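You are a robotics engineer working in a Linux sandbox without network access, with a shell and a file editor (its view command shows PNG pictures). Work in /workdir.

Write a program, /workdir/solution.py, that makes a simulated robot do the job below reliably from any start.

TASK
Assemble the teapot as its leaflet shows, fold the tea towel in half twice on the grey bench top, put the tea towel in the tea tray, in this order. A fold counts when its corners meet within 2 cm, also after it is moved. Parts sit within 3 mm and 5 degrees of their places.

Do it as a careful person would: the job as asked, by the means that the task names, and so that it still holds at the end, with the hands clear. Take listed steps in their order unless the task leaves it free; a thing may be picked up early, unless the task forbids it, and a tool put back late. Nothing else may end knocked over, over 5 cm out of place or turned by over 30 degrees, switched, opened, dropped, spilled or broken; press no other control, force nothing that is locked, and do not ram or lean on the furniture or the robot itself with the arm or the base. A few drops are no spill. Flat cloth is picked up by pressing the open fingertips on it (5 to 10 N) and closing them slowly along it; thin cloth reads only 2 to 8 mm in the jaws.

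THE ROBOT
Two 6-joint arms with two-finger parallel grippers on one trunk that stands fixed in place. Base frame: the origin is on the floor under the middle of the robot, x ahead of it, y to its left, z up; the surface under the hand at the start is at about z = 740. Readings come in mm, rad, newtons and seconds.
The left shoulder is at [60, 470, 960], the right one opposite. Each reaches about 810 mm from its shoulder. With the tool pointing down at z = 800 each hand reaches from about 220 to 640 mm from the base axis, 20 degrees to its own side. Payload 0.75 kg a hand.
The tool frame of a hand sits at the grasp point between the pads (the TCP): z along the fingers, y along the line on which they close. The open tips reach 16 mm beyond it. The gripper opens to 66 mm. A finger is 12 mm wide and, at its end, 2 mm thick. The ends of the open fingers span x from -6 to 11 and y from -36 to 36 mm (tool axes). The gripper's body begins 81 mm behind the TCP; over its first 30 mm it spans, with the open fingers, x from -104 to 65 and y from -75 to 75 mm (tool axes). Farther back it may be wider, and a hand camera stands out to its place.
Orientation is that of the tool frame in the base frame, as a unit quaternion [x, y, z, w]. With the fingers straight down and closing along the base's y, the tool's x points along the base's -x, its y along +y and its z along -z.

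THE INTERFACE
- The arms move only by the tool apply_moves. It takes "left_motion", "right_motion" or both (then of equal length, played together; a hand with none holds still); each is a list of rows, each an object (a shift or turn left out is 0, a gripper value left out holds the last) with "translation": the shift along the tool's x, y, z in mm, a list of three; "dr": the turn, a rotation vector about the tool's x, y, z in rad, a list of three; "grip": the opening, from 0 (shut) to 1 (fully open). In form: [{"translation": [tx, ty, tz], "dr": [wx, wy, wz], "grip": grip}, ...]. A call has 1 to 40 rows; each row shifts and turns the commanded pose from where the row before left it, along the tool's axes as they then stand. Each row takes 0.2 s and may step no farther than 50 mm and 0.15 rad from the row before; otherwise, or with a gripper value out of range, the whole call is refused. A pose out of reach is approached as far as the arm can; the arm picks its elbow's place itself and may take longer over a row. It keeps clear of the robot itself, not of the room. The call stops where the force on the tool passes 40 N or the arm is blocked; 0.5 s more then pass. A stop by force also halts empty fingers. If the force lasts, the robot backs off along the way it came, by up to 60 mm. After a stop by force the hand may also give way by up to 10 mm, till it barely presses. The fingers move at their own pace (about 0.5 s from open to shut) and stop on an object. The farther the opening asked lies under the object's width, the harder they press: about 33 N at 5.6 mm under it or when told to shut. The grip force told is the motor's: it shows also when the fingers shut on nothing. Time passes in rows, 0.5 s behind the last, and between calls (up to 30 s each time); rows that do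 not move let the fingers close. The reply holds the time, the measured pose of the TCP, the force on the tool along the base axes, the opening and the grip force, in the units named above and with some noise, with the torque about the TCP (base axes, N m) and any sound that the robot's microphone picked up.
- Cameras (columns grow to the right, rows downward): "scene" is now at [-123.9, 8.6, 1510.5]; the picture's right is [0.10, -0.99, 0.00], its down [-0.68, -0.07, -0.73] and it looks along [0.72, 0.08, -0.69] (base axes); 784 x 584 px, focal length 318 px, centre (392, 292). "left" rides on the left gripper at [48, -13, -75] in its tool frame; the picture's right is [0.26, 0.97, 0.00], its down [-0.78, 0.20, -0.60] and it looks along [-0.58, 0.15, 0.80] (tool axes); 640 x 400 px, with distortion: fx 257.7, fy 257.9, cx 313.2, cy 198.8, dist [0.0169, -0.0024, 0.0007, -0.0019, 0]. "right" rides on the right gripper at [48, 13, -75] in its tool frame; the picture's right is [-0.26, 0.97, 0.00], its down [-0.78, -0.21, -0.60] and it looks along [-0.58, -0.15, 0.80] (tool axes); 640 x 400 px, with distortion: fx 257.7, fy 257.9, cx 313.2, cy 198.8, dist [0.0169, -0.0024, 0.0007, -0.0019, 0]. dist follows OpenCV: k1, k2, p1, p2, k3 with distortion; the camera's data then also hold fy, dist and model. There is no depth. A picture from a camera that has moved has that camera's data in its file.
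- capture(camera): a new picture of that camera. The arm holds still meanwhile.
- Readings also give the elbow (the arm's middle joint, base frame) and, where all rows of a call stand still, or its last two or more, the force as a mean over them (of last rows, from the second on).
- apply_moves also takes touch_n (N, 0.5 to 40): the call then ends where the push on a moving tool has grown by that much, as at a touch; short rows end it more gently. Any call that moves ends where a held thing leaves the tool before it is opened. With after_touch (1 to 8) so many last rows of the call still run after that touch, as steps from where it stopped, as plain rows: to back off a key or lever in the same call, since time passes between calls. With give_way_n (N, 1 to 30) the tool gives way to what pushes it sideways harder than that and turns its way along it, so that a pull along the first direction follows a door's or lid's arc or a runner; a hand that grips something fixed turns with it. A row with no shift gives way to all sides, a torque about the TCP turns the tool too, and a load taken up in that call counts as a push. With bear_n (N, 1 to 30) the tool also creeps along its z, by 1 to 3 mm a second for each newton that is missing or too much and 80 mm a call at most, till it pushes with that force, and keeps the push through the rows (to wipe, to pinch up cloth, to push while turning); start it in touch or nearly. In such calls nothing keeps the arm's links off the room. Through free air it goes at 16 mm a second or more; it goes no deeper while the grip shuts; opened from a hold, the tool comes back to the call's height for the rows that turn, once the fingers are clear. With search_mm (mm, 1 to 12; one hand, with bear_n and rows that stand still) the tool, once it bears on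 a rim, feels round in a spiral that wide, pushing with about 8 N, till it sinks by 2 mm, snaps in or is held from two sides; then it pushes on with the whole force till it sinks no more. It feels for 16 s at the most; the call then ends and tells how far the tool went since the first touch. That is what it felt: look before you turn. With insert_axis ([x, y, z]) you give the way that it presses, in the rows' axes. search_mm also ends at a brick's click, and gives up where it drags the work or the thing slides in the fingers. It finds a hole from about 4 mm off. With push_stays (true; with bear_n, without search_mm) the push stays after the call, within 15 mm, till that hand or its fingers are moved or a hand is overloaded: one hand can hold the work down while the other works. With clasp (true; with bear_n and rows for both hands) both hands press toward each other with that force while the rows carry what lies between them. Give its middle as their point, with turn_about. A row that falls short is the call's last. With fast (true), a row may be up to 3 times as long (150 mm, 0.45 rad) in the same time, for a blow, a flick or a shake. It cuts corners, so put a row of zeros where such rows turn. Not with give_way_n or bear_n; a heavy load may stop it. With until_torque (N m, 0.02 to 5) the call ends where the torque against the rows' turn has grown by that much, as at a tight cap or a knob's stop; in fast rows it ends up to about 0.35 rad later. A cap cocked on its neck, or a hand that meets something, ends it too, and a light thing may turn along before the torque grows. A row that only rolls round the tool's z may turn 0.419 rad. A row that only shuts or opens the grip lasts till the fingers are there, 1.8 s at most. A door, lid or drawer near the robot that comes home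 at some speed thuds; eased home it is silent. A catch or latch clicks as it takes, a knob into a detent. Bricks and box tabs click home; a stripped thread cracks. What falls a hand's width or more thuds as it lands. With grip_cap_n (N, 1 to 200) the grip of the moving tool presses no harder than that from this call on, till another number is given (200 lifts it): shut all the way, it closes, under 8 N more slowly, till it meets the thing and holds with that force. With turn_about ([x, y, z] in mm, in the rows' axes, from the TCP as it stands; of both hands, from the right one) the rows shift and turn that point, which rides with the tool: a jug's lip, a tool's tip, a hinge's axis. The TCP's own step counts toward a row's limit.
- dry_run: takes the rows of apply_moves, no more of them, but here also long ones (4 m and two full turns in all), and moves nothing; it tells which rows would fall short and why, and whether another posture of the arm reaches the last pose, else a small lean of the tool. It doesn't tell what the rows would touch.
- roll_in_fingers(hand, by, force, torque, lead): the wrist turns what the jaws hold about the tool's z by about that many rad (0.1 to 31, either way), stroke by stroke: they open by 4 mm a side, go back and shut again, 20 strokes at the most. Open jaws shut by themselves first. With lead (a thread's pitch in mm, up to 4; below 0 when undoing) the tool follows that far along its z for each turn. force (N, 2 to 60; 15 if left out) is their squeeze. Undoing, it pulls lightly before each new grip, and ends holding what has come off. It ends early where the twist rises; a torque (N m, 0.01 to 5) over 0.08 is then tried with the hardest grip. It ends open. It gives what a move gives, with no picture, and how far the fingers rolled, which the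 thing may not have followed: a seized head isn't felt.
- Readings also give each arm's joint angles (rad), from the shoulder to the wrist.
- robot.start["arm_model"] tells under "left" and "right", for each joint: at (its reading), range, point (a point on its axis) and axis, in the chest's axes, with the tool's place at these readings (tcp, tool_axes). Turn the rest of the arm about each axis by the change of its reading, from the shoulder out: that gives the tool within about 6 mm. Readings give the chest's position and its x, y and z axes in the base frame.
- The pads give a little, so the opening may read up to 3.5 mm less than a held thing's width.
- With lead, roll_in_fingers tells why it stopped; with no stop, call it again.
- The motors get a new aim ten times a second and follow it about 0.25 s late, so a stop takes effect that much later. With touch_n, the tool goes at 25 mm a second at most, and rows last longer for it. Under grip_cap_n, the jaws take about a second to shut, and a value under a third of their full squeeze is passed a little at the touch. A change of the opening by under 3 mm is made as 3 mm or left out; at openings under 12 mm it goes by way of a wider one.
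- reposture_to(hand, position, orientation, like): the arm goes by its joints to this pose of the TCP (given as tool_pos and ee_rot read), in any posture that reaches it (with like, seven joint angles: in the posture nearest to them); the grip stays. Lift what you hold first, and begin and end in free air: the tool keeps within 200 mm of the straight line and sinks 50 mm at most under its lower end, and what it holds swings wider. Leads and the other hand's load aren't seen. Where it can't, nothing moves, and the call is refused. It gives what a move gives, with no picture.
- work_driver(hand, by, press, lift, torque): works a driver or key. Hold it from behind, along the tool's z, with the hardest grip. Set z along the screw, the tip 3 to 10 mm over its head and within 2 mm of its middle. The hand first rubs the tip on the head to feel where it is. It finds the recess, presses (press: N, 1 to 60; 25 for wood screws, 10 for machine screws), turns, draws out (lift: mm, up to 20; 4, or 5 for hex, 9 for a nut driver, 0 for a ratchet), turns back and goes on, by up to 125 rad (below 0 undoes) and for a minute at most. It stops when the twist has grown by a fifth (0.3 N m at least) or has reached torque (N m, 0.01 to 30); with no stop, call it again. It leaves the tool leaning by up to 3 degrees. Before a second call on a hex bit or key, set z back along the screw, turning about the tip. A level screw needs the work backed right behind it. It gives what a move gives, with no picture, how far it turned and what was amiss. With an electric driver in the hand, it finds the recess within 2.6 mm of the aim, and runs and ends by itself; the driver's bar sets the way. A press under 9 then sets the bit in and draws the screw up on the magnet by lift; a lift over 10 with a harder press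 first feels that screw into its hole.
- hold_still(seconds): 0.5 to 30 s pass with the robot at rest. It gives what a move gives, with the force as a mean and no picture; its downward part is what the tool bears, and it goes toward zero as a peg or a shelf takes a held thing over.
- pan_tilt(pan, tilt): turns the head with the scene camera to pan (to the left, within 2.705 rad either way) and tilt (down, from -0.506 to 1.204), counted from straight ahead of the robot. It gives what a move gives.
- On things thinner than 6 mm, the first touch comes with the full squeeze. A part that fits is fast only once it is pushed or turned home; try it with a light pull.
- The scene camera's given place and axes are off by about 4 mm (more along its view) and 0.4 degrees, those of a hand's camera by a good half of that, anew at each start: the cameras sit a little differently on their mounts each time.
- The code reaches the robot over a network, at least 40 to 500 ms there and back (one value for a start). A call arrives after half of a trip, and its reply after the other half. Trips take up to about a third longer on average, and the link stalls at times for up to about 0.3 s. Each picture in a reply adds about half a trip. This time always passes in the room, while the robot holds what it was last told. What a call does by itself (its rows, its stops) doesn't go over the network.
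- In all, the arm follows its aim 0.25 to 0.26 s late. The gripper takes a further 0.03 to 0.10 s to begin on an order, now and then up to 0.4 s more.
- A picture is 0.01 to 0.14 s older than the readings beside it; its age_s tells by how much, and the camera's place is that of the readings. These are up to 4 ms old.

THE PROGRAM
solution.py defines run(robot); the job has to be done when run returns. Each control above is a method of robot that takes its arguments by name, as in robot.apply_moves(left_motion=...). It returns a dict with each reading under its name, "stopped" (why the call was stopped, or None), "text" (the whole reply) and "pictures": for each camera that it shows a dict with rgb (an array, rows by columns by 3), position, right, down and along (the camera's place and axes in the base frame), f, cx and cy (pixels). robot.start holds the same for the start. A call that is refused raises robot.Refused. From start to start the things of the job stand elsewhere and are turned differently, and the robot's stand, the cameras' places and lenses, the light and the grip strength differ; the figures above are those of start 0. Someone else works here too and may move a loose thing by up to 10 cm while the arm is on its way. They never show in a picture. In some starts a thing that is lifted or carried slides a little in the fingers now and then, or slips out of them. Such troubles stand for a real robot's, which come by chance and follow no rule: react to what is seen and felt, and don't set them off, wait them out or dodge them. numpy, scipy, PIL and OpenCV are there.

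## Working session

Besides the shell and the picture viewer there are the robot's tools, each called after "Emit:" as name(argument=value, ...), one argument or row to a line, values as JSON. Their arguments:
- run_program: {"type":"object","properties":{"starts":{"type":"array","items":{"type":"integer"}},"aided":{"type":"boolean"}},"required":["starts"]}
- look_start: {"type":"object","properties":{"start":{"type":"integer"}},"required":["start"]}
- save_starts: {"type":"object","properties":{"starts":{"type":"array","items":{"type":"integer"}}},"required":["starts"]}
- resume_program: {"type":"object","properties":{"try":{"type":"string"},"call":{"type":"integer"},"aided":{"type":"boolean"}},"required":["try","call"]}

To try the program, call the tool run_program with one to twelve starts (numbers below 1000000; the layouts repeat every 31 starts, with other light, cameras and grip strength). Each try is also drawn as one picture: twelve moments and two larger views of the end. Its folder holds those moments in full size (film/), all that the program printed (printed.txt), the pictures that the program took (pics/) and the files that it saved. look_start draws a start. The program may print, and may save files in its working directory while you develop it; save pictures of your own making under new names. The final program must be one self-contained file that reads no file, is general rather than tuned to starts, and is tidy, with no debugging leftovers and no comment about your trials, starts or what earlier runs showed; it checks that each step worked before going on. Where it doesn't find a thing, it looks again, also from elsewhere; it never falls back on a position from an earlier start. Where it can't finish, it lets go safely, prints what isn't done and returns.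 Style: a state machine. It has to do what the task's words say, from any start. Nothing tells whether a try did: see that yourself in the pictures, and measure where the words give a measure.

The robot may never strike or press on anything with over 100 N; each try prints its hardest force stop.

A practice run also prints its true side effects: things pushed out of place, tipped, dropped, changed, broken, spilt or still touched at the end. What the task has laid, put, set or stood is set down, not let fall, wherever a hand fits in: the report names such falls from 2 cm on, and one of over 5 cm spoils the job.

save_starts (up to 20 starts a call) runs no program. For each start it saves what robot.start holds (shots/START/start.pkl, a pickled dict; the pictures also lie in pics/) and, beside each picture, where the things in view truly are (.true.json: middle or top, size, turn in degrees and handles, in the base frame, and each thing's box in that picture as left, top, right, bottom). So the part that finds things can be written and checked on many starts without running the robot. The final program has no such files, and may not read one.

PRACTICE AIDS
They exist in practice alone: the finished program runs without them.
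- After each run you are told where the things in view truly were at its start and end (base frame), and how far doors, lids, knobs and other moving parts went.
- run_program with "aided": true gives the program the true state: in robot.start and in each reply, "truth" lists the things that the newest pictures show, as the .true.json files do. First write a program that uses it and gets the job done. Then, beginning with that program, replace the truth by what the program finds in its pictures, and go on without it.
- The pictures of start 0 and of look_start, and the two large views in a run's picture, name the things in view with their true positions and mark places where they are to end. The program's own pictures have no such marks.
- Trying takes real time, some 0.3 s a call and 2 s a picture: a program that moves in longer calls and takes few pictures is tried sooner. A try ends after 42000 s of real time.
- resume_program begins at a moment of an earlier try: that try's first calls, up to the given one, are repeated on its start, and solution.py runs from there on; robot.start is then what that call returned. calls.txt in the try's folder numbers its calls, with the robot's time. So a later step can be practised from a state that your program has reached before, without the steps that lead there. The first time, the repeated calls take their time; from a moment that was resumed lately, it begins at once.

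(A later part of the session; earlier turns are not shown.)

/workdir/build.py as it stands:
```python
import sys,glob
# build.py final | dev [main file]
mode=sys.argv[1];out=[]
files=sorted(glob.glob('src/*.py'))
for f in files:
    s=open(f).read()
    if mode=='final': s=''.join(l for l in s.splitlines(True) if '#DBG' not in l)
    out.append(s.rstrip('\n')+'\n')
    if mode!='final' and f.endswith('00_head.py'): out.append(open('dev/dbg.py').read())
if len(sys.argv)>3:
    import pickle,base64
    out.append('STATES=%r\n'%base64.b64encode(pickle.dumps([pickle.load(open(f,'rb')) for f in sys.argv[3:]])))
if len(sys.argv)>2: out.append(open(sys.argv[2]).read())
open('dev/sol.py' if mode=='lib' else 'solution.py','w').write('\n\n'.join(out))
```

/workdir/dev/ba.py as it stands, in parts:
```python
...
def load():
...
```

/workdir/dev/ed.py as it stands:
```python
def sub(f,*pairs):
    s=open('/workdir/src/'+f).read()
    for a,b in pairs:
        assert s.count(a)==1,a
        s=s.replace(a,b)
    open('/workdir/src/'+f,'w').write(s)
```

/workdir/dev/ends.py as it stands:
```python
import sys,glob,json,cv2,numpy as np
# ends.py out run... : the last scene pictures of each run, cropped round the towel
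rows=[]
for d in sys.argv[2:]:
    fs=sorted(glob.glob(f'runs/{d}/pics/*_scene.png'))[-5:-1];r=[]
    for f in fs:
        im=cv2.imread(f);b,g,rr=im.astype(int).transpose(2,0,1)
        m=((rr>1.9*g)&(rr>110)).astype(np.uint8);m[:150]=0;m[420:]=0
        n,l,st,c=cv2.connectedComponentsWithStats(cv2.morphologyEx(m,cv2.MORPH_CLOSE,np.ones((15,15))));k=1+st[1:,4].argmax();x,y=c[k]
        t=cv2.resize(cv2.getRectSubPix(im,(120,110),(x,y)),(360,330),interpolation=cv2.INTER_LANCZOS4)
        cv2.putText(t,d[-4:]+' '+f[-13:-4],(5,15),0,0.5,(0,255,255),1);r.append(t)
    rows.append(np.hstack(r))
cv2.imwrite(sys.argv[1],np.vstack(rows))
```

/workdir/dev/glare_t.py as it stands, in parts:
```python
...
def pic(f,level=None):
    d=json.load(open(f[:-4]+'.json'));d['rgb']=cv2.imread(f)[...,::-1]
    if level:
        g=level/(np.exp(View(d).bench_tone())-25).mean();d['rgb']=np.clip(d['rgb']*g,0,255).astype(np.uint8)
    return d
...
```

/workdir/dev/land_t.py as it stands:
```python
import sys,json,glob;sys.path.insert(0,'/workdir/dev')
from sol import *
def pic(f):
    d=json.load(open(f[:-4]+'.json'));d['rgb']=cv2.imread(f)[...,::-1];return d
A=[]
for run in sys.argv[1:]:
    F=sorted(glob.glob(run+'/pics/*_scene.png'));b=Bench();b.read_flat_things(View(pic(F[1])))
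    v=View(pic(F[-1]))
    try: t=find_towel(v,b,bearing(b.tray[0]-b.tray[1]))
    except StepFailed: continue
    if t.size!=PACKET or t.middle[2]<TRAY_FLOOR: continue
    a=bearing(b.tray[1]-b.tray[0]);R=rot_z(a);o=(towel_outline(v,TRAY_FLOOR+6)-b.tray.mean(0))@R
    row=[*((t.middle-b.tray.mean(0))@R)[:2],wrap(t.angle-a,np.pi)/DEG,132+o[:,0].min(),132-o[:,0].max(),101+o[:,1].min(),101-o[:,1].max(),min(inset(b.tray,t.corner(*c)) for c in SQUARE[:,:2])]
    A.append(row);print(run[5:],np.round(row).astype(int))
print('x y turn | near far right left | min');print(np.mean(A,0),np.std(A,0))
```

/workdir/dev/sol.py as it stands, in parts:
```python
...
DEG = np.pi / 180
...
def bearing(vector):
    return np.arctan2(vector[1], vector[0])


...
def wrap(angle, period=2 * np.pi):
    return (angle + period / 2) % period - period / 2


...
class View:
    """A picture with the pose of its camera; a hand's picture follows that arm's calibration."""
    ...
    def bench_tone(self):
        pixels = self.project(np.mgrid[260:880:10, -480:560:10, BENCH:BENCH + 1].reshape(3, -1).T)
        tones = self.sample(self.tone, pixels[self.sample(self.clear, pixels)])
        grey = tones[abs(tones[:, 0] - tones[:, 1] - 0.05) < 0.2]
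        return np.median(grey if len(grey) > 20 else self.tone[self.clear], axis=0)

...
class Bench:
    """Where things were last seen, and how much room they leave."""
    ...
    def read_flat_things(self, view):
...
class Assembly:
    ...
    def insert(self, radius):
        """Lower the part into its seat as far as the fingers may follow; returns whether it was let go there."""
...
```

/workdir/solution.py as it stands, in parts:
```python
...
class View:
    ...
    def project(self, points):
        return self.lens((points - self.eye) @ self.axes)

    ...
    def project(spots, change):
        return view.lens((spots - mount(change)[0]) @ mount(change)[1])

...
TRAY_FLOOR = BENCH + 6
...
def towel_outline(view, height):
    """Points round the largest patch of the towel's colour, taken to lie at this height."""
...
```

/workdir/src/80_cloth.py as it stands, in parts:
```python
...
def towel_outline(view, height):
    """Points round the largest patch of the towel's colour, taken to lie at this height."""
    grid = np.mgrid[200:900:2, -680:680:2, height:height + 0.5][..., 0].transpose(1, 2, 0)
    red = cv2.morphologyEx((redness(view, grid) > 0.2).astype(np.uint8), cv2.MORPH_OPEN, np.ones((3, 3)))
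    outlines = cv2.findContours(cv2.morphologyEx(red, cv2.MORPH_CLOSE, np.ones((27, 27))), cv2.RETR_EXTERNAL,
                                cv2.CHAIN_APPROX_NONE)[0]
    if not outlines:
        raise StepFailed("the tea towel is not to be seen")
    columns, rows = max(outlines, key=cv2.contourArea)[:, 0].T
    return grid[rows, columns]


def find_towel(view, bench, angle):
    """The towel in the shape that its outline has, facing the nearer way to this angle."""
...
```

Emit:
save_starts(
  starts=[2140,2141,2142,2143,2144,2145,2146,2147,2148,2149,2150,2151,2152,2153,2154,2155,2156,2157,2158,2159],
)

```text
shots/2140: start.pkl, pics/000_scene.true.json, pics/000_right.true.json, pics/000_left.true.json
shots/2141: start.pkl, pics/000_scene.true.json, pics/000_right.true.json, pics/000_left.true.json
shots/2142: start.pkl, pics/000_scene.true.json, pics/000_right.true.json, pics/000_left.true.json
shots/2143: start.pkl, pics/000_scene.true.json, pics/000_right.true.json, pics/000_left.true.json
shots/2144: start.pkl, pics/000_scene.true.json, pics/000_right.true.json, pics/000_left.true.json
shots/2145: start.pkl, pics/000_scene.true.json, pics/000_right.true.json, pics/000_left.true.json
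shots/2146: start.pkl, pics/000_scene.true.json, pics/000_right.true.json, pics/000_left.true.json
shots/2147: start.pkl, pics/000_scene.true.json, pics/000_right.true.json, pics/000_left.true.json
shots/2148: start.pkl, pics/000_scene.true.json, pics/000_right.true.json, pics/000_left.true.json
shots/2149: start.pkl, pics/000_scene.true.json, pics/000_right.true.json, pics/000_left.true.json
shots/2150: start.pkl, pics/000_scene.true.json, pics/000_right.true.json, pics/000_left.true.json
shots/2151: start.pkl, pics/000_scene.true.json, pics/000_right.true.json, pics/000_left.true.json
shots/2152: start.pkl, pics/000_scene.true.json, pics/000_right.true.json, pics/000_left.true.json
shots/2153: start.pkl, pics/000_scene.true.json, pics/000_right.true.json, pics/000_left.true.json
shots/2154: start.pkl, pics/000_scene.true.json, pics/000_right.true.json, pics/000_left.true.json
shots/2155: start.pkl, pics/000_scene.true.json, pics/000_right.true.json, pics/000_left.true.json
shots/2156: start.pkl, pics/000_scene.true.json, pics/000_right.true.json, pics/000_left.true.json
shots/2157: start.pkl, pics/000_scene.true.json, pics/000_right.true.json, pics/000_left.true.json
shots/2158: start.pkl, pics/000_scene.true.json, pics/000_right.true.json, pics/000_left.true.json
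shots/2159: start.pkl, pics/000_scene.true.json, pics/000_right.true.json, pics/000_left.true.json
```

Emit:
save_starts(
  starts=[2160,2161,2162,2163,2164,2165,2166,2167,2168,2169,2170,2171,2172,2173,2174,2175,2176,2177,2178,2179],
)

```text
shots/2160: start.pkl, pics/000_scene.true.json, pics/000_right.true.json, pics/000_left.true.json
shots/2161: start.pkl, pics/000_scene.true.json, pics/000_right.true.json, pics/000_left.true.json
shots/2162: start.pkl, pics/000_scene.true.json, pics/000_right.true.json, pics/000_left.true.json
shots/2163: start.pkl, pics/000_scene.true.json, pics/000_right.true.json, pics/000_left.true.json
shots/2164: start.pkl, pics/000_scene.true.json, pics/000_right.true.json, pics/000_left.true.json
shots/2165: start.pkl, pics/000_scene.true.json, pics/000_right.true.json, pics/000_left.true.json
shots/2166: start.pkl, pics/000_scene.true.json, pics/000_right.true.json, pics/000_left.true.json
shots/2167: start.pkl, pics/000_scene.true.json, pics/000_right.true.json, pics/000_left.true.json
shots/2168: start.pkl, pics/000_scene.true.json, pics/000_right.true.json, pics/000_left.true.json
shots/2169: start.pkl, pics/000_scene.true.json, pics/000_right.true.json, pics/000_left.true.json
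shots/2170: start.pkl, pics/000_scene.true.json, pics/000_right.true.json, pics/000_left.true.json
shots/2171: start.pkl, pics/000_scene.true.json, pics/000_right.true.json, pics/000_left.true.json
shots/2172: start.pkl, pics/000_scene.true.json, pics/000_right.true.json, pics/000_left.true.json
shots/2173: start.pkl, pics/000_scene.true.json, pics/000_right.true.json, pics/000_left.true.json
shots/2174: start.pkl, pics/000_scene.true.json, pics/000_right.true.json, pics/000_left.true.json
shots/2175: start.pkl, pics/000_scene.true.json, pics/000_right.true.json, pics/000_left.true.json
shots/2176: start.pkl, pics/000_scene.true.json, pics/000_right.true.json, pics/000_left.true.json
shots/2177: start.pkl, pics/000_scene.true.json, pics/000_right.true.json, pics/000_left.true.json
shots/2178: start.pkl, pics/000_scene.true.json, pics/000_right.true.json, pics/000_left.true.json
shots/2179: start.pkl, pics/000_scene.true.json, pics/000_right.true.json, pics/000_left.true.json
```

Emit:
save_starts(
  starts=[2180,2181,2182,2183,2184,2185,2186,2187,2188,2189,2190,2191,2192,2193,2194,2195,2196,2197,2198,2199],
)

```text
shots/2180: start.pkl, pics/000_scene.true.json, pics/000_right.true.json, pics/000_left.true.json
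shots/2181: start.pkl, pics/000_scene.true.json, pics/000_right.true.json, pics/000_left.true.json
shots/2182: start.pkl, pics/000_scene.true.json, pics/000_right.true.json, pics/000_left.true.json
shots/2183: start.pkl, pics/000_scene.true.json, pics/000_right.true.json, pics/000_left.true.json
shots/2184: start.pkl, pics/000_scene.true.json, pics/000_right.true.json, pics/000_left.true.json
shots/2185: start.pkl, pics/000_scene.true.json, pics/000_right.true.json, pics/000_left.true.json
shots/2186: start.pkl, pics/000_scene.true.json, pics/000_right.true.json, pics/000_left.true.json
shots/2187: start.pkl, pics/000_scene.true.json, pics/000_right.true.json, pics/000_left.true.json
shots/2188: start.pkl, pics/000_scene.true.json, pics/000_right.true.json, pics/000_left.true.json
shots/2189: start.pkl, pics/000_scene.true.json, pics/000_right.true.json, pics/000_left.true.json
shots/2190: start.pkl, pics/000_scene.true.json, pics/000_right.true.json, pics/000_left.true.json
shots/2191: start.pkl, pics/000_scene.true.json, pics/000_right.true.json, pics/000_left.true.json
shots/2192: start.pkl, pics/000_scene.true.json, pics/000_right.true.json, pics/000_left.true.json
shots/2193: start.pkl, pics/000_scene.true.json, pics/000_right.true.json, pics/000_left.true.json
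shots/2194: start.pkl, pics/000_scene.true.json, pics/000_right.true.json, pics/000_left.true.json
shots/2195: start.pkl, pics/000_scene.true.json, pics/000_right.true.json, pics/000_left.true.json
shots/2196: start.pkl, pics/000_scene.true.json, pics/000_right.true.json, pics/000_left.true.json
shots/2197: start.pkl, pics/000_scene.true.json, pics/000_right.true.json, pics/000_left.true.json
shots/2198: start.pkl, pics/000_scene.true.json, pics/000_right.true.json, pics/000_left.true.json
shots/2199: start.pkl, pics/000_scene.true.json, pics/000_right.true.json, pics/000_left.true.json
```

```bash
cd /workdir && cat > dev/bright_t.py <<'E'
import sys,os;sys.argv=['','[]'];sys.path.insert(0,'/workdir/dev')
from glare_t import *
R={r.split('start')[1]:r for r in sorted(glob.glob('runs/*_start*')) if os.path.exists(r+'/pics/000_left.png')}
R.update({r[6:]:r for r in glob.glob('shots/*')})
for cam in('scene','left','right'):
    A={}
    for s,r in R.items():
        d=pic(f'{r}/pics/000_{cam}.png');v=View(d);t=v.bench_tone();g=d['rgb'].astype(np.float32).mean(2)
        fine=abs(g-cv2.GaussianBlur(g,(0,0),1));c=abs(cv2.GaussianBlur(g,(0,0),2)-cv2.GaussianBlur(g,(0,0),4))
        A[s]=dict(bench=(np.exp(t)-25).mean(),rg=100*(t[0]-t[1]),gb=100*(t[1]-t[2]),noise=10*np.median(fine),sharp=100*np.percentile(fine,99.5)/np.percentile(c,99.5))
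    print(cam,len(A))
    for k in('bench','rg','gb','noise','sharp'):
        o=sorted(A,key=lambda s:A[s][k]);f=lambda s:f'{A[s][k]:.0f}@{s}'
        print('  ',k,*map(f,o[:4]),'|',np.percentile([a[k] for a in A.values()],[5,50,95]).round(),'|',*map(f,o[-5:]))
E
python dev/bright_t.py 2>&1 | grep -v WARN
```

```text
scene 424
   bench 100@1069 102@220 103@24 103@1083 | [112. 134. 164.] | 184@297 188@2078 193@280 193@2171 253@1076
   rg -7@1040 -7@2166 -7@1015 -6@128 | [-2.  2.  7.] | 9@1051 9@2054 10@2143 11@6 11@201
   gb -3@276 -2@2015 -2@1048 -1@220 | [ 1.  6. 11.] | 13@201 13@1064 13@1051 14@2054 15@2010
   noise 4@32 4@2059 4@2130 4@1076 | [ 4.  7. 13.] | 14@124 14@2123 14@2061 14@108 14@2133
   sharp 90@18 95@2085 96@2186 98@2195 | [103. 157. 219.] | 228@2026 230@2183 230@293 236@240 238@2067
left 424
   bench 23@1065 23@2015 28@259 29@2122 | [106. 132. 160.] | 167@1030 167@1082 170@2039 190@2096 206@2
   rg -10@1019 -5@2116 -5@2155 -5@2095 | [-2.  2.  7.] | 13@2165 15@2199 17@2032 18@2159 20@2176
   gb -2@2057 -1@2196 -0@259 0@23 | [ 3.  9. 15.] | 17@201 17@2159 17@2079 18@2165 22@2150
   noise 3@2065 4@2086 4@2101 4@2172 | [ 4.  7. 13.] | 14@2077 14@2011 14@314 14@27 14@2154
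   sharp 41@2099 42@233 43@2084 44@288 | [ 49.  87. 142.] | 160@2089 161@6 166@2164 170@32 185@2133
right 424
   bench 21@2164 26@2069 27@2189 27@2134 | [ 31. 115. 163.] | 174@2182 175@2169 175@1030 176@280 187@1046
   rg -4@2057 -4@283 -3@235 -3@2136 | [-2.  3.  8.] | 10@219 10@1014 11@2000 12@1018 13@1017
   gb -2@2062 -2@2057 -1@2096 -1@2043 | [ 2.  7. 12.] | 13@1014 13@1016 14@2106 14@1051 14@2179
   noise 3@2139 3@2172 3@37 3@2047 | [ 4.  7. 12.] | 13@2165 13@2101 13@334 13@298 14@7
   sharp 41@1064 41@2018 42@2007 44@220 | [ 50.  79. 127.] | 139@2086 141@17 142@2110 142@1018 143@2063
```

```bash
cd /workdir && time python dev/glare_t.py "[60,270]" "116_*" parts
```

```text
116_start1072 |60:2 0 0 (1.72) h0 min0.53 |270:4 0 7 (0.76) h0 min0.46
116_start1073 |60:0 3 0 (1.76) h0 min0.51 |270:10 3 14 (0.77) h0 min0.53
116_start1074 |60:8 3 0 (1.65) h-2 min0.51 |270:2 3 18 (0.75) h0 min0.48
116_start1075 |60:0 6 0 (1.74) h0 min0.51 |270:8 3 19 (0.72) h0 min0.55
116_start1076 |60:-- 3 0 (0.66) h0 min0.28 ight:0/0.35 apot:0/0.28 lid:775/0.30 |270:0 2 8 (0.69) h2 min0.40 ight:0/0.41 lid:0/0.40
116_start1077 |60:10 4 5 (1.72) h0 min0.46 |270:1 6 8 (0.69) h0 min0.41 ight:0/0.41 ring:4/0.62
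116_start1078 |60:3 0 0 (1.57) h0 min0.50 |270:0 2 15 (0.70) h0 min0.48
116_start1079 |60:3 6 0 (1.74) h0 min0.52 |270:8 3 24 (0.74) h0 min0.57
116_start1080 |60:5 3 0 (1.81) h-2 min0.56 |270:5 5 17 (0.82) h-2 min0.46
116_start1081 |60:7 3 0 (1.71) h-2 min0.48 |270:9 2 9 (0.84) h-2 min0.53
116_start1082 |60:12 3 0 (1.68) h0 min0.53 |270:0 2 13 (0.66) h0 min0.51
116_start1083 |60:0 4 0 (1.78) h-2 min0.54 |270:7 4 16 (0.83) h0 min0.58
real	3m49.096s
user	7m1.971s
sys	0m7.383s
```

```bash
cd /workdir && python dev/land_t.py runs/116_* 2>&1 | grep -v "^\[.*\] \(towel\|tray\|leaflet\|SEE\)" | tail -15; python dev/ends.py /tmp/m.png 116_start1072 116_start1074 116_start1075 116_start1083; python build.py final && python dev/lint.py; awk 'length>120' solution.py; grep -n -i "dbg\|truth" solution.py
```

```text
116_start1072 [  9   5 -14  24   7  15   7   7]
116_start1073 [  8   5 -12  20   8  17   7   8]
116_start1074 [  8   4 -12  19   3  15   8   9]
116_start1075 [ 4 -3 -2 24 19 23 25 27]
116_start1077 [  4   3 -10  20  12  19  10  14]
116_start1078 [  8   4 -12  19   4  15   9  11]
116_start1079 [ 2 -6 -5 25 21 18 26 19]
116_start1080 [ 11   2 -12  25   3  14   8  11]
116_start1081 [ 2  0  1 23 21 26 25 30]
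116_start1082 [ -5   3 -14  -9   2   9   7   8]
116_start1083 [  9   5 -10  23   7  20   9  12]
x y turn | near far right left | min
[ 5.6  2.  -9.3 19.4  9.8 17.3 12.7 14.2] [4.4 3.5 4.8 9.2 7.1 4.6 7.6 7.5]
undefined set()
once []
attrs set()
```

View /tmp/m.png

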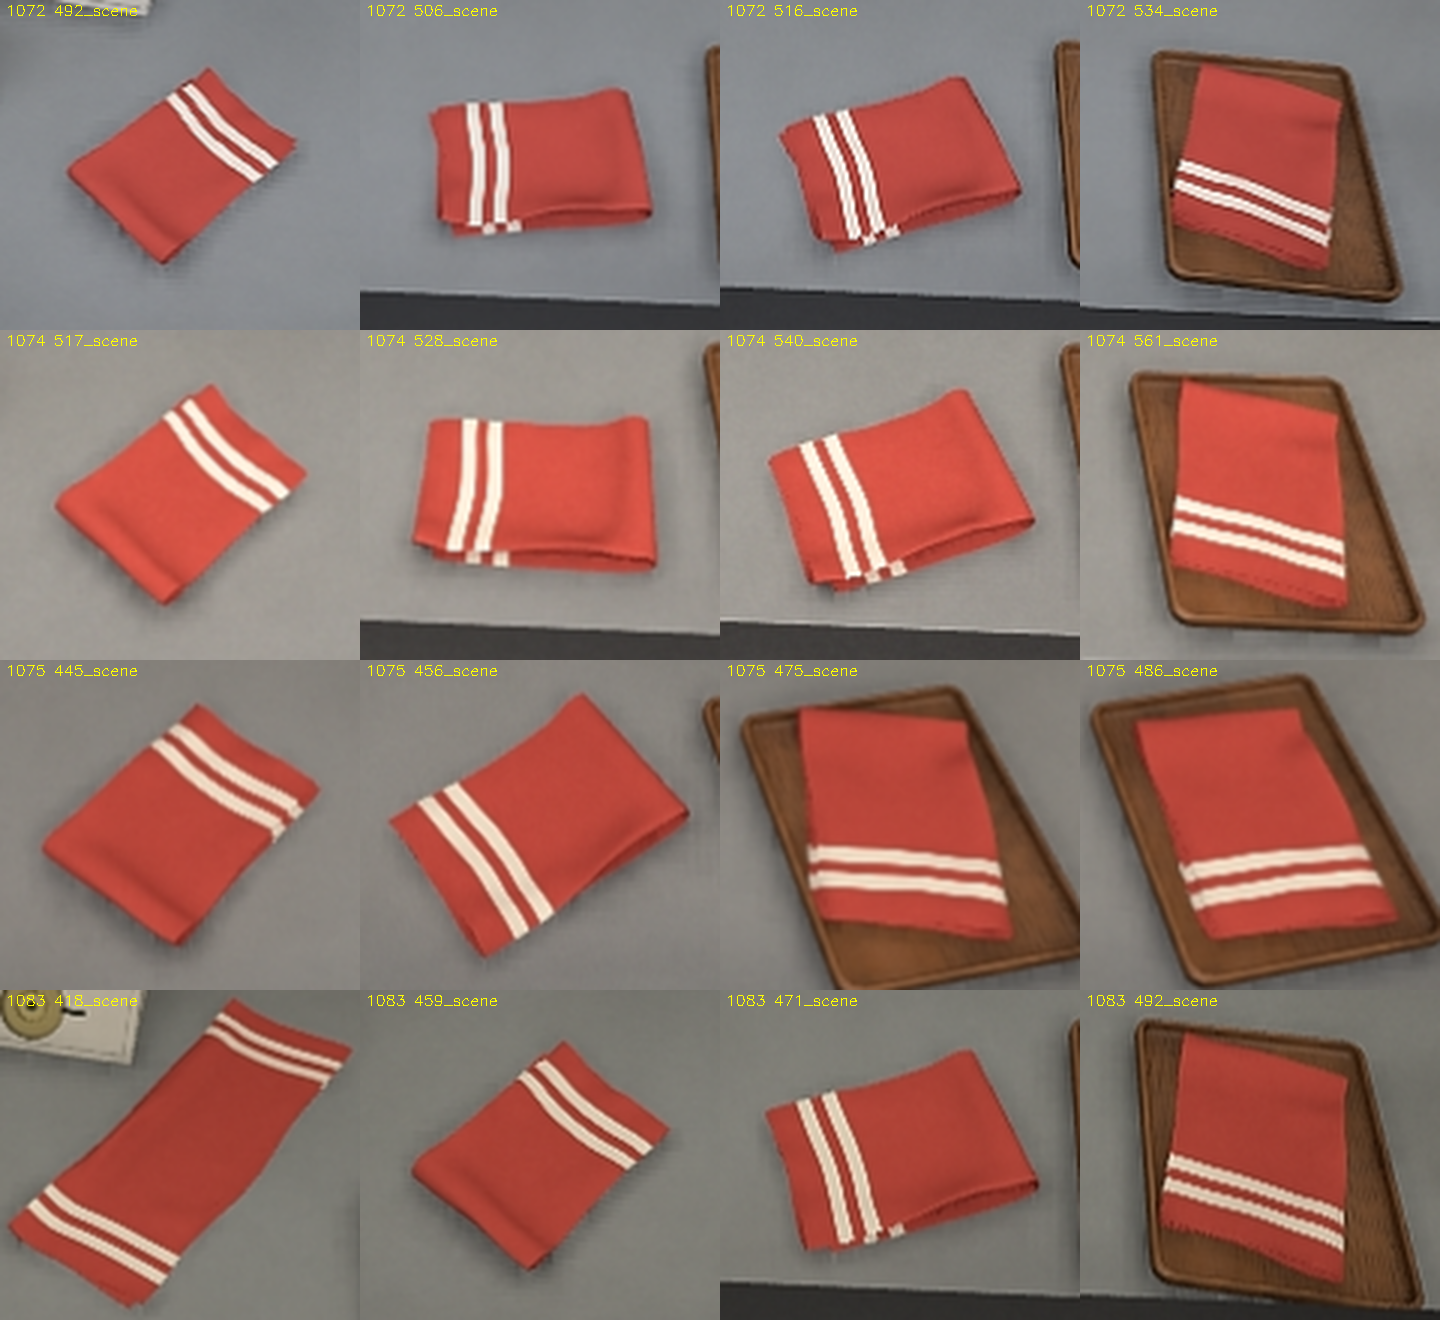

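Emit:
run_program(
  starts=[1076,2067,2085,2171,2054,2133],
)

```text
start 1076: the program ran to its end; ended at 987 s after 448 calls; force stops 0; side effects: none; picture: runs/127_start1076/film.png
truly, at the start (base frame, mm): teapot warmer base middle [526.0, 269.0, 746.0], turned -86.0 degrees; candle dish middle [667.0, -383.0, 746.0], turned -68.0 degrees; tealight middle [656.0, -231.0, 748.0], turned -42.0 degrees; warmer ring middle [554.0, 408.0, 762.0], turned -84.0 degrees; enamel teapot middle [317.0, 357.0, 786.0], turned -99.0 degrees; tea strainer middle [546.0, 564.0, 773.0], turned 48.0 degrees; teapot lid middle [736.0, -273.0, 756.0], turned -8.0 degrees; tea towel middle [363.0, -2.0, 741.0], its own corners [[222.0, -211.0, 741.0], [503.0, -204.0, 741.0], [498.0, 199.0, 741.0], [217.0, 191.0, 744.0]], 100% lying open; grey bench top top [550.0, 0.0, 740.0], turned -90.0 degrees; tray top [403.0, -397.0, 746.0], turned -78.0 degrees; tea tray middle [403.0, -397.0, 749.0], turned -78.0 degrees
truly, at the end (base frame, mm): teapot warmer base middle [526.0, 269.0, 746.0], turned -86.0 degrees; warmer ring middle [525.0, 270.0, 768.0], turned -102.0 degrees; enamel teapot middle [526.0, 270.0, 831.0], turned 178.0 degrees; tea strainer middle [527.0, 269.0, 855.0], turned 13.0 degrees; teapot lid middle [527.0, 269.0, 897.0], turned 58.0 degrees; tea towel middle [402.0, -399.0, 750.0], its own corners [[298.0, -339.0, 748.0], [304.0, -338.0, 747.0], [302.0, -343.0, 752.0], [300.0, -341.0, 750.0]], 27% lying open; grey bench top top [550.0, 0.0, 740.0], turned -90.0 degrees; tray top [403.0, -397.0, 746.0], turned -78.0 degrees; tea tray middle [403.0, -397.0, 749.0], turned -78.0 degrees
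All done.

start 2067: the program ran to its end; ended at 975 s after 435 calls; force stops 0; side effects: none; picture: runs/127_start2067/film.png
truly, at the start (base frame, mm): teapot warmer base middle [476.0, 445.0, 746.0], turned -99.0 degrees; candle dish middle [668.0, -205.0, 746.0], turned 22.0 degrees; tealight middle [607.0, 69.0, 748.0], turned 16.0 degrees; warmer ring middle [620.0, 483.0, 762.0], turned -83.0 degrees; enamel teapot middle [326.0, 463.0, 786.0], turned -91.0 degrees; tea strainer middle [552.0, 617.0, 773.0], turned -90.0 degrees; teapot lid middle [630.0, -96.0, 756.0], turned 90.0 degrees; tea towel middle [398.0, 168.0, 741.0], its own corners [[251.0, -37.0, 741.0], [532.0, -38.0, 741.0], [538.0, 364.0, 741.0], [257.0, 365.0, 744.0]], 100% lying open; grey bench top top [600.0, 150.0, 740.0], turned -90.0 degrees; tray top [391.0, -238.0, 746.0], turned -76.0 degrees; tea tray middle [391.0, -238.0, 749.0], turned -76.0 degrees
truly, at the end (base frame, mm): teapot warmer base middle [476.0, 445.0, 746.0], turned -99.0 degrees; warmer ring middle [475.0, 445.0, 768.0], turned -86.0 degrees; enamel teapot middle [476.0, 445.0, 831.0], turned 179.0 degrees; tea strainer middle [476.0, 446.0, 855.0], turned -110.0 degrees; teapot lid middle [477.0, 446.0, 897.0], turned 177.0 degrees; tea towel middle [385.0, -242.0, 750.0], its own corners [[282.0, -191.0, 748.0], [287.0, -188.0, 747.0], [279.0, -196.0, 753.0], [276.0, -193.0, 748.0]], 27% lying open; grey bench top top [600.0, 150.0, 740.0], turned -90.0 degrees; tray top [391.0, -238.0, 746.0], turned -76.0 degrees
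All done.

start 2085: the program ran to its end; ended at 1039 s after 452 calls; force stops 0; side effects: none; picture: runs/127_start2085/film.png
truly, at the start (base frame, mm): teapot warmer base middle [431.0, 325.0, 746.0], turned -92.0 degrees; candle dish middle [668.0, -172.0, 746.0], turned 175.0 degrees; tealight middle [679.0, -254.0, 748.0], turned 100.0 degrees; warmer ring middle [532.0, 453.0, 762.0], turned 90.0 degrees; enamel teapot middle [277.0, 340.0, 786.0], turned -82.0 degrees; tea strainer middle [586.0, 260.0, 773.0], turned 126.0 degrees; teapot lid middle [600.0, -397.0, 756.0], turned -158.0 degrees; tea towel middle [342.0, -10.0, 741.0], its own corners [[184.0, -207.0, 741.0], [465.0, -223.0, 741.0], [493.0, 179.0, 741.0], [212.0, 194.0, 744.0]], 100% lying open; grey bench top top [550.0, 0.0, 740.0], turned -90.0 degrees; tray top [371.0, -353.0, 746.0], turned -88.0 degrees
truly, at the end (base frame, mm): teapot warmer base middle [431.0, 325.0, 746.0], turned -92.0 degrees; warmer ring middle [430.0, 325.0, 768.0], turned 71.0 degrees; enamel teapot middle [429.0, 325.0, 831.0], turned -180.0 degrees; tea strainer middle [430.0, 325.0, 855.0], turned 141.0 degrees; teapot lid middle [429.0, 326.0, 897.0], turned -66.0 degrees; tea towel middle [367.0, -348.0, 750.0], its own corners [[277.0, -271.0, 748.0], [281.0, -271.0, 747.0], [279.0, -273.0, 752.0], [277.0, -270.0, 750.0]], 27% lying open; grey bench top top [550.0, 0.0, 740.0], turned -90.0 degrees; tray top [371.0, -353.0, 746.0], turned -88.0 degrees
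All done.

start 2171: the program ran to its end; ended at 982 s after 444 calls; force stops 0; side effects: none; picture: runs/127_start2171/film.png
truly, at the start (base frame, mm): teapot warmer base middle [440.0, 484.0, 746.0], turned 91.0 degrees; candle dish middle [704.0, -196.0, 746.0], turned 91.0 degrees; tealight middle [575.0, -112.0, 748.0], turned -114.0 degrees; warmer ring middle [598.0, 688.0, 762.0], turned -119.0 degrees; enamel teapot middle [276.0, 475.0, 786.0], turned -88.0 degrees; tea strainer middle [570.0, 430.0, 773.0], turned 113.0 degrees; teapot lid middle [651.0, -344.0, 756.0], turned 175.0 degrees; tea towel middle [385.0, 151.0, 741.0], its own corners [[236.0, -54.0, 742.0], [518.0, -56.0, 741.0], [527.0, 347.0, 741.0], [245.0, 349.0, 744.0]], 100% lying open; grey bench top top [550.0, 150.0, 740.0], turned -90.0 degrees; tray top [362.0, -237.0, 746.0], turned -95.0 degrees; teapot leaflet middle [736.0, 253.0, 873.0], turned -89.0 degrees
truly, at the end (base frame, mm): teapot warmer base middle [440.0, 484.0, 746.0], turned 91.0 degrees; warmer ring middle [439.0, 484.0, 768.0], turned -151.0 degrees; enamel teapot middle [439.0, 484.0, 831.0], turned 180.0 degrees; tea strainer middle [440.0, 484.0, 855.0], turned 0.0 degrees; teapot lid middle [440.0, 484.0, 897.0], turned -63.0 degrees; tea towel middle [367.0, -239.0, 750.0], its own corners [[285.0, -150.0, 749.0], [292.0, -151.0, 747.0], [291.0, -155.0, 752.0], [291.0, -152.0, 750.0]], 27% lying open; grey bench top top [550.0, 150.0, 740.0], turned -90.0 degrees; tray top [362.0, -237.0, 746.0], turned -95.0 degrees
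go_to_part: the tealight is not where it was
All done.

start 2054: the program ran to its end; ended at 1117 s after 486 calls; force stops 0; side effects: none; picture: runs/127_start2054/film.png
truly, at the start (base frame, mm): teapot warmer base middle [431.0, 325.0, 746.0], turned -92.0 degrees; candle dish middle [668.0, -172.0, 746.0], turned 175.0 degrees; tealight middle [679.0, -254.0, 748.0], turned 100.0 degrees; warmer ring middle [532.0, 453.0, 762.0], turned 90.0 degrees; enamel teapot middle [277.0, 340.0, 786.0], turned -82.0 degrees; tea strainer middle [586.0, 260.0, 773.0], turned 126.0 degrees; teapot lid middle [600.0, -397.0, 756.0], turned -158.0 degrees; tea towel middle [342.0, -10.0, 741.0], its own corners [[184.0, -207.0, 741.0], [465.0, -223.0, 741.0], [493.0, 179.0, 741.0], [212.0, 194.0, 744.0]], 100% lying open; grey bench top top [550.0, 0.0, 740.0], turned -90.0 degrees; tray top [371.0, -353.0, 746.0], turned -88.0 degrees; tea tray middle [371.0, -353.0, 749.0], turned -88.0 degrees
truly, at the end (base frame, mm): teapot warmer base middle [431.0, 325.0, 746.0], turned -92.0 degrees; warmer ring middle [430.0, 325.0, 768.0], turned 71.0 degrees; enamel teapot middle [431.0, 325.0, 831.0], turned -180.0 degrees; tea strainer middle [432.0, 325.0, 855.0], turned 135.0 degrees; teapot lid middle [433.0, 325.0, 897.0], turned -63.0 degrees; tea towel middle [375.0, -346.0, 750.0], its own corners [[291.0, -262.0, 748.0], [298.0, -262.0, 747.0], [295.0, -267.0, 752.0], [292.0, -266.0, 750.0]], 27% lying open; grey bench top top [550.0, 0.0, 740.0], turned -90.0 degrees; tray top [371.0, -353.0, 746.0], turned -88.0 degrees
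go_to_part: the strainer is not where it was
All done.

start 2133: the program ran to its end; ended at 982 s after 455 calls; force stops 0; side effects: none; picture: runs/127_start2133/film.png
truly, at the start (base frame, mm): teapot warmer base middle [428.0, 413.0, 746.0], turned -87.0 degrees; candle dish middle [589.0, -254.0, 746.0], turned -119.0 degrees; tealight middle [590.0, -155.0, 748.0], turned 68.0 degrees; warmer ring middle [579.0, 463.0, 762.0], turned 78.0 degrees; enamel teapot middle [278.0, 435.0, 786.0], turned -85.0 degrees; tea strainer middle [454.0, 564.0, 773.0], turned -144.0 degrees; teapot lid middle [713.0, -420.0, 756.0], turned 56.0 degrees; tea towel middle [439.0, 104.0, 741.0], its own corners [[289.0, -99.0, 741.0], [570.0, -104.0, 741.0], [582.0, 299.0, 741.0], [301.0, 303.0, 743.0]], 100% lying open; grey bench top top [550.0, 100.0, 740.0], turned -90.0 degrees; tray top [373.0, -267.0, 746.0], turned -100.0 degrees; tea tray middle [373.0, -267.0, 749.0], turned -100.0 degrees; teapot leaflet middle [766.0, 300.0, 873.0], turned -88.0 degrees
truly, at the end (base frame, mm): teapot warmer base middle [428.0, 413.0, 746.0], turned -87.0 degrees; warmer ring middle [428.0, 414.0, 768.0], turned 71.0 degrees; enamel teapot middle [428.0, 413.0, 831.0], turned 179.0 degrees; tea strainer middle [428.0, 413.0, 855.0], turned -166.0 degrees; teapot lid middle [429.0, 413.0, 897.0], turned 156.0 degrees; tea towel middle [378.0, -264.0, 750.0], its own corners [[307.0, -164.0, 749.0], [313.0, -166.0, 747.0], [313.0, -173.0, 752.0], [311.0, -168.0, 750.0]], 27% lying open; grey bench top top [550.0, 100.0, 740.0], turned -90.0 degrees; tray top [373.0, -267.0, 746.0], turned -100.0 degrees
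All done.
```

```bash
cd /workdir && cp -r src dev/src_127 && cp solution.py dev/final_127.py && sed -n '/^class Tow/,$p' src/85_folding.py; cat > /tmp/o.py <<'E'
import sys;sys.argv=['','[]'];sys.path.insert(0,'/workdir/dev')
from glare_t import *
T=[]
for r in('116_start1082','116_start1072','127_start1076','127_start2054'):
    F=sorted(glob.glob(f'runs/{r}/pics/*_scene.png'));v=View(pic(F[-1]));o=v.project(towel_outline(v,TRAY_FLOOR+6));c=o.mean(0).astype(int)-[60,55]
    im=cv2.resize(v.rgb[c[1]:c[1]+110,c[0]:c[0]+120,::-1],None,fx=3,fy=3,interpolation=cv2.INTER_CUBIC);cv2.polylines(im,[((o-c)*3+1).astype(np.int32)],True,(255,255,0));T.append(im)
cv2.imwrite('/tmp/m.png',np.hstack(T))
E
python /tmp/o.py
```

```text
class Tow(Handwork):
    """The right hand pinches the packet's closed corner, where all layers join, and draws it over the tray's rim."""

    GAP = 36    # Only the corner's tip is taken: a deeper bite would draw the top layer along.
    DIAGONAL = np.arctan2(PACKET[1], -PACKET[0])
    # The hand's way, which swings the trailing packet round: along and across the tray, height and heading.
    WAY = ((64, -35, 30, 85), (70, 90, 30, 92), (44, 124, 30, 105),
           (-8, 120, 28, 127), (-46, 94, 22, 144), (-70, 65, 8, 153))

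    @property
    def berth(self):
        """The packet as it lies in the tray, with the closed corner at the far right."""
        tray = self.bench.tray
        return Cloth(at_height(tray.mean(0), TRAY_FLOOR + CLOTH), bearing(tray[0] - tray[1]), PACKET)

    def is_home(self, packet):
        dbg("home", [inset(self.bench.tray, packet.corner(*corner)) for corner in SQUARE[:, :2]])  #DBG
        return min(inset(self.bench.tray, packet.corner(*corner)) for corner in SQUARE[:, :2]) > 6

    def holding(self, point, heading):
        """The hand's pose with its jaws at a point and closing along the heading."""
        arm, obstacles = self.worker.right, self.bench.obstacles()
        poses = (pressing(point, tool_axes(heading + np.pi / 2, lean * DEG, -5 * DEG)) for lean in (0, 10, -10, 20, 30))
        return first_ample(poses, lambda pose: leeway(arm, [raised(pose, 45)], self.GAP, obstacles), 20)

    def place(self):
        """Where the packet should lie beside the tray, with the closed corner pointing at it."""
        berth, footprints = self.berth, self.bench.footprints()
        packet = Cloth(at_height(berth.middle, BENCH + CLOTH), berth.angle + 80 * DEG - self.DIAGONAL, PACKET)
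        places = (packet.shifted(berth.point(along, -aside) - packet.corner(-1, 1))
                  for aside in (140, 160, 190) for along in range(50, -80, -10))
        return first_ample(places, lambda place: place.clearance(footprints), 15)[1]

    def run(self, packet):
        worker, arm, berth = self.worker, self.worker.right, self.berth
        heading = packet.angle + self.DIAGONAL
        worker.grip([arm], self.GAP, grip_cap_n=200)
        gap, above = self.holding(packet.corner(-1, 1) + 70 * UP, heading)
        if gap < 4:
            raise StepFailed("the right hand cannot take the folded tea towel")
        packet = find_corner(self.look_at(arm, above, [packet.corner(-1, 1)]), packet, -1, 1, height=8)
        spot = packet.corner(-1, 1) - (self.GAP / 2 - 5) * direction(heading) + UP
        grasp = self.holding(spot, heading)[1]
        worker.move(arm, raised(grasp, 40), step=15)
        self.pinch({arm: grasp}, drift=0.6)
        dbg_snap(worker, "right", "pinched")  #DBG
        worker.shift(arm, 34 * UP, step=10)
        dbg_snap(worker, "right", "lifted")  #DBG
        poses = [self.holding(berth.point(*point), berth.angle + turn * DEG)[1] for *point, turn in self.WAY]
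        worker.move(arm, *poses[:2], step=10)
        dbg_snap(worker, "scene right", "towing")  #DBG
        self.check_hold([arm])
        worker.move(arm, *poses[2:], step=10)
        dbg_snap(worker, "right", "towed")  #DBG
        worker.stroke({arm: -10 * arm.pose[1][:, 1]}, arm.opening + np.array([7, 14, 21]))
        worker.shift(arm, 60 * UP, step=8)
        dbg_snap(worker, "right", "loose")  #DBG
        return berth
```

View /tmp/m.png

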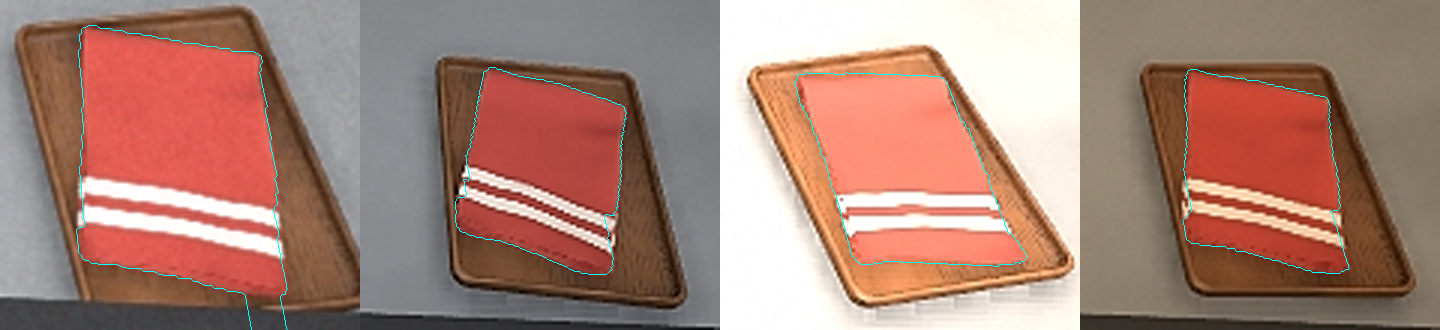

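```bash
cd /workdir && cat > dev/flatpose_t.py <<'E'
import sys;sys.argv=['','[]'];sys.path.insert(0,'/workdir/dev')
from glare_t import *
R={int(r.split('start')[1])%31:r for r in sorted(glob.glob('runs/*_start*')) if r[5:8] in('097','099','106','114','116','127')}
E=[]
for k,r in sorted(R.items()):
    F=sorted(glob.glob(r+'/pics/*_scene.png'));v=View(pic(F[1]));b=Bench();b.read_flat_things(v)
    d=json.load(open(f'shots/{k}/pics/000_scene.true.json'));d=d if isinstance(d,list) else d['things'];t=[t for t in d if t['name']=='tea towel'][0]
    c=np.array([v for n,v in t.items() if 'corner' in n][0]);s=find_towel(v,b,-np.pi/2)
    E.append([*(s.middle-c.mean(0))[:2],wrap(s.angle-bearing(c[0]+c[1]-c[2]-c[3]))/DEG])
    if c[:,0].min()<235: print(k,c[:,0].min(),np.round(E[-1]),end='; ')
print(len(E),np.mean(E,0),np.std(E,0),abs(np.array(E)).max(0))
E
python dev/flatpose_t.py; cd dev && python - <<'E'
from ed import sub
sub('80_cloth.py',("np.mgrid[200:900:2, -680","np.mgrid[160:900:2, -680"))
sub('85_folding.py',('''(70, 90, 30, 92), (44, 124, 30, 105),
           (-8, 120, 28, 127), (-46, 94, 22, 144), (-70, 65, 8, 153))''','''(70, 94, 30, 92), (44, 130, 30, 105),
           (-8, 126, 28, 127), (-47, 97, 22, 145), (-72, 62, 8, 157))'''))
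E
cd .. && python build.py lib && python dev/flatpose_t.py && python dev/mock.py "range(31)" 180 | cut -c1-170
```

```text
4 182.0 [ 1.  7. 89.]; 6 209.0 [-6. -4. 90.]; 8 184.0 [ 3. -0. 92.]; 10 221.0 [ -9.  -0. 180.]; 18 204.0 [   5.   11. -179.]; 22 217.0 [ -7.  -8. 179.]; 23 211.0 [  -4.    2. -180.]; 26 218.0 [-5.  9. 87.]; 29 225.0 [ -4.   1. 178.]; 30 214.0 [ -3.   6. 180.]; 31 [ 1.5  3.3 54.8] [  5.1   5.6 154.1] [  8.8  14.4 180. ]
4 182.0 [13.  4. 91.]; 6 209.0 [ 5. -4. 89.]; 8 184.0 [ 6. -1. 92.]; 10 221.0 [  0.  -0. 180.]; 18 204.0 [  14.   11. -179.]; 22 217.0 [  1.  -7. 180.]; 23 211.0 [  -0.    2. -180.]; 26 218.0 [ 3. 12. 89.]; 29 225.0 [   5.    4. -180.]; 30 214.0 [  7.   7. 180.]; 31 [ 4.1  3.4 43.4] [  4.3   5.6 157.9] [ 14.2  14.4 180. ]
0 0 1 [370.  80.]-25 1 park1209:relbow=20 Tow2297:rrest=7
1 0 1 [410.  20.]-30 1 park1209:lelbow=20 park1209:relbow=20 Tow2297:rrest=7
2 0 1 [390.   0.]-30 1 park1209:lelbow=20 park1209:relbow=20 Tow2297:rrest=7
3 1 1 [390. -10.]-35 1 park1209:relbow=20 Fir2065:lpot=17 park1209:lelbow=20 Tow2297:rrest=7
4 0 1 [370. -70.]-25 1 Fir2065:lpot=17 park1209:lelbow=20 slide1956:lpot=20 Tow2297:rrest=7
5 1 1 [410.   0.]-40 1 park1209:relbow=20 Fir2065:lpot=15 park1209:lelbow=20 Tow2297:rrest=7
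6 0 1 [390.   0.]-35 1 take2036:lpot=15 press1867:lpot=15 shut1876:lpot=15 park1209:lelbow=20 park1209:relbow=20 slide1958:lpot=17 Tow2297:rrest=7
7 0 1 [410.  10.]-30 1 press1867:lpot=16 shut1876:lpot=16 Fir2065:lpot=16 park1209:lelbow=20 Tow2297:rrest=7
8 0 1 [390.   0.]-35 1 park1209:lelbow=20 park1209:relbow=20 Tow2297:rrest=7
9 0 1 [410.   0.]-45 1 park1209:lelbow=20 park1209:relbow=20 Tow2297:rrest=7
10 0 1 [390.   0.]-35 1 Fir2065:lpot=20 park1209:lelbow=20 Tow2297:rrest=7
11 0 2 [370.  80.]-25 1 park1209:relbow=20 smooth2241:rrest=7 Tow2297:rrest=7
12 0 1 [410.  10.]-30 1 park1209:lelbow=20 Tow2297:rrest=7
13 0 1 [410.   0.]-35 1 park1209:lelbow=20 park1209:relbow=20 Tow2297:rrest=7
14 0 1 [390.   0.]-35 1 park1209:lelbow=20 park1209:relbow=20 Tow2297:rrest=7
15 0 1 [410.   0.]-35 1 Fir2065:lpot=20 park1209:lelbow=20 Tow2297:rrest=7
16 0 1 [390.   0.]-35 1 Fir2065:lpot=16 park1209:lelbow=20 park1209:relbow=20 Tow2297:rrest=7
17 0 1 [410.   0.]-30 1 park1209:lelbow=20 park1209:relbow=20 Tow2297:rrest=7
18 0 1 [390.   0.]-35 1 Fir2065:lpot=16 park1209:relbow=20 Tow2297:rrest=7
19 0 1 [390. -10.]-35 1 Fir2065:lpot=15 park1209:lelbow=20 park1209:relbow=20 Tow2297:rrest=7
20 0 1 [390.   0.]-35 1 Fir2065:lpot=20 park1209:lelbow=20 park1209:relbow=20 Tow2297:rrest=7
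21 0 1 [410.  60.]-30 1 park1209:relbow=20 Tow2297:rrest=7
22 0 1 [390. -10.]-35 1 Fir2065:lpot=16 park1209:lelbow=20 Tow2297:rrest=7
23 0 1 [390.   0.]-35 1 Fir2065:lpot=19 park1209:lelbow=20 park1209:relbow=20 Tow2297:rrest=7
24 0 1 [390.   0.]-35 1 park1209:lelbow=20 park1209:relbow=20 Tow2297:rrest=7
25 0 1 [390.   0.]-30 1 park1209:lelbow=20 park1209:relbow=20 Tow2297:rrest=7
26 0 1 [410.   0.]-35 1 park1209:lelbow=20 park1209:relbow=20 Tow2297:rrest=7
27 1 1 [410.   0.]-35 1 park1209:relbow=20 look_at1862:lpot=19 park1209:lelbow=20 Tow2297:rrest=7
28 1 1 [410.  40.]-35 1 park1209:relbow=20 press1867:lpot=20 shut1876:lpot=20 park1209:lelbow=20 Tow2297:rrest=7
29 0 1 [390.   0.]-35 1 Fir2065:lpot=16 park1209:lelbow=20 park1209:relbow=20 Tow2297:rrest=7
30 0 1 [390.   0.]-35 1 park1209:lelbow=20 park1209:relbow=20 Tow2297:rrest=7
```

```bash
cd /workdir && python build.py final && python dev/lint.py; awk 'length>120' solution.py; grep -n -i "dbg\|truth" solution.py; diff dev/final_127.py solution.py; rm -rf dev/src_128; cp -r src dev/src_128 && cp solution.py dev/final_128.py
```

```text
undefined set()
once []
attrs set()
1578c1578
<     grid = np.mgrid[200:900:2, -680:680:2, height:height + 0.5][..., 0].transpose(1, 2, 0)
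---
>     grid = np.mgrid[160:900:2, -680:680:2, height:height + 0.5][..., 0].transpose(1, 2, 0)
2071,2072c2071,2072
<     WAY = ((64, -35, 30, 85), (70, 90, 30, 92), (44, 124, 30, 105),
<            (-8, 120, 28, 127), (-46, 94, 22, 144), (-70, 65, 8, 153))
---
>     WAY = ((64, -35, 30, 85), (70, 94, 30, 92), (44, 130, 30, 105),
>            (-8, 126, 28, 127), (-47, 97, 22, 145), (-72, 62, 8, 157))
```

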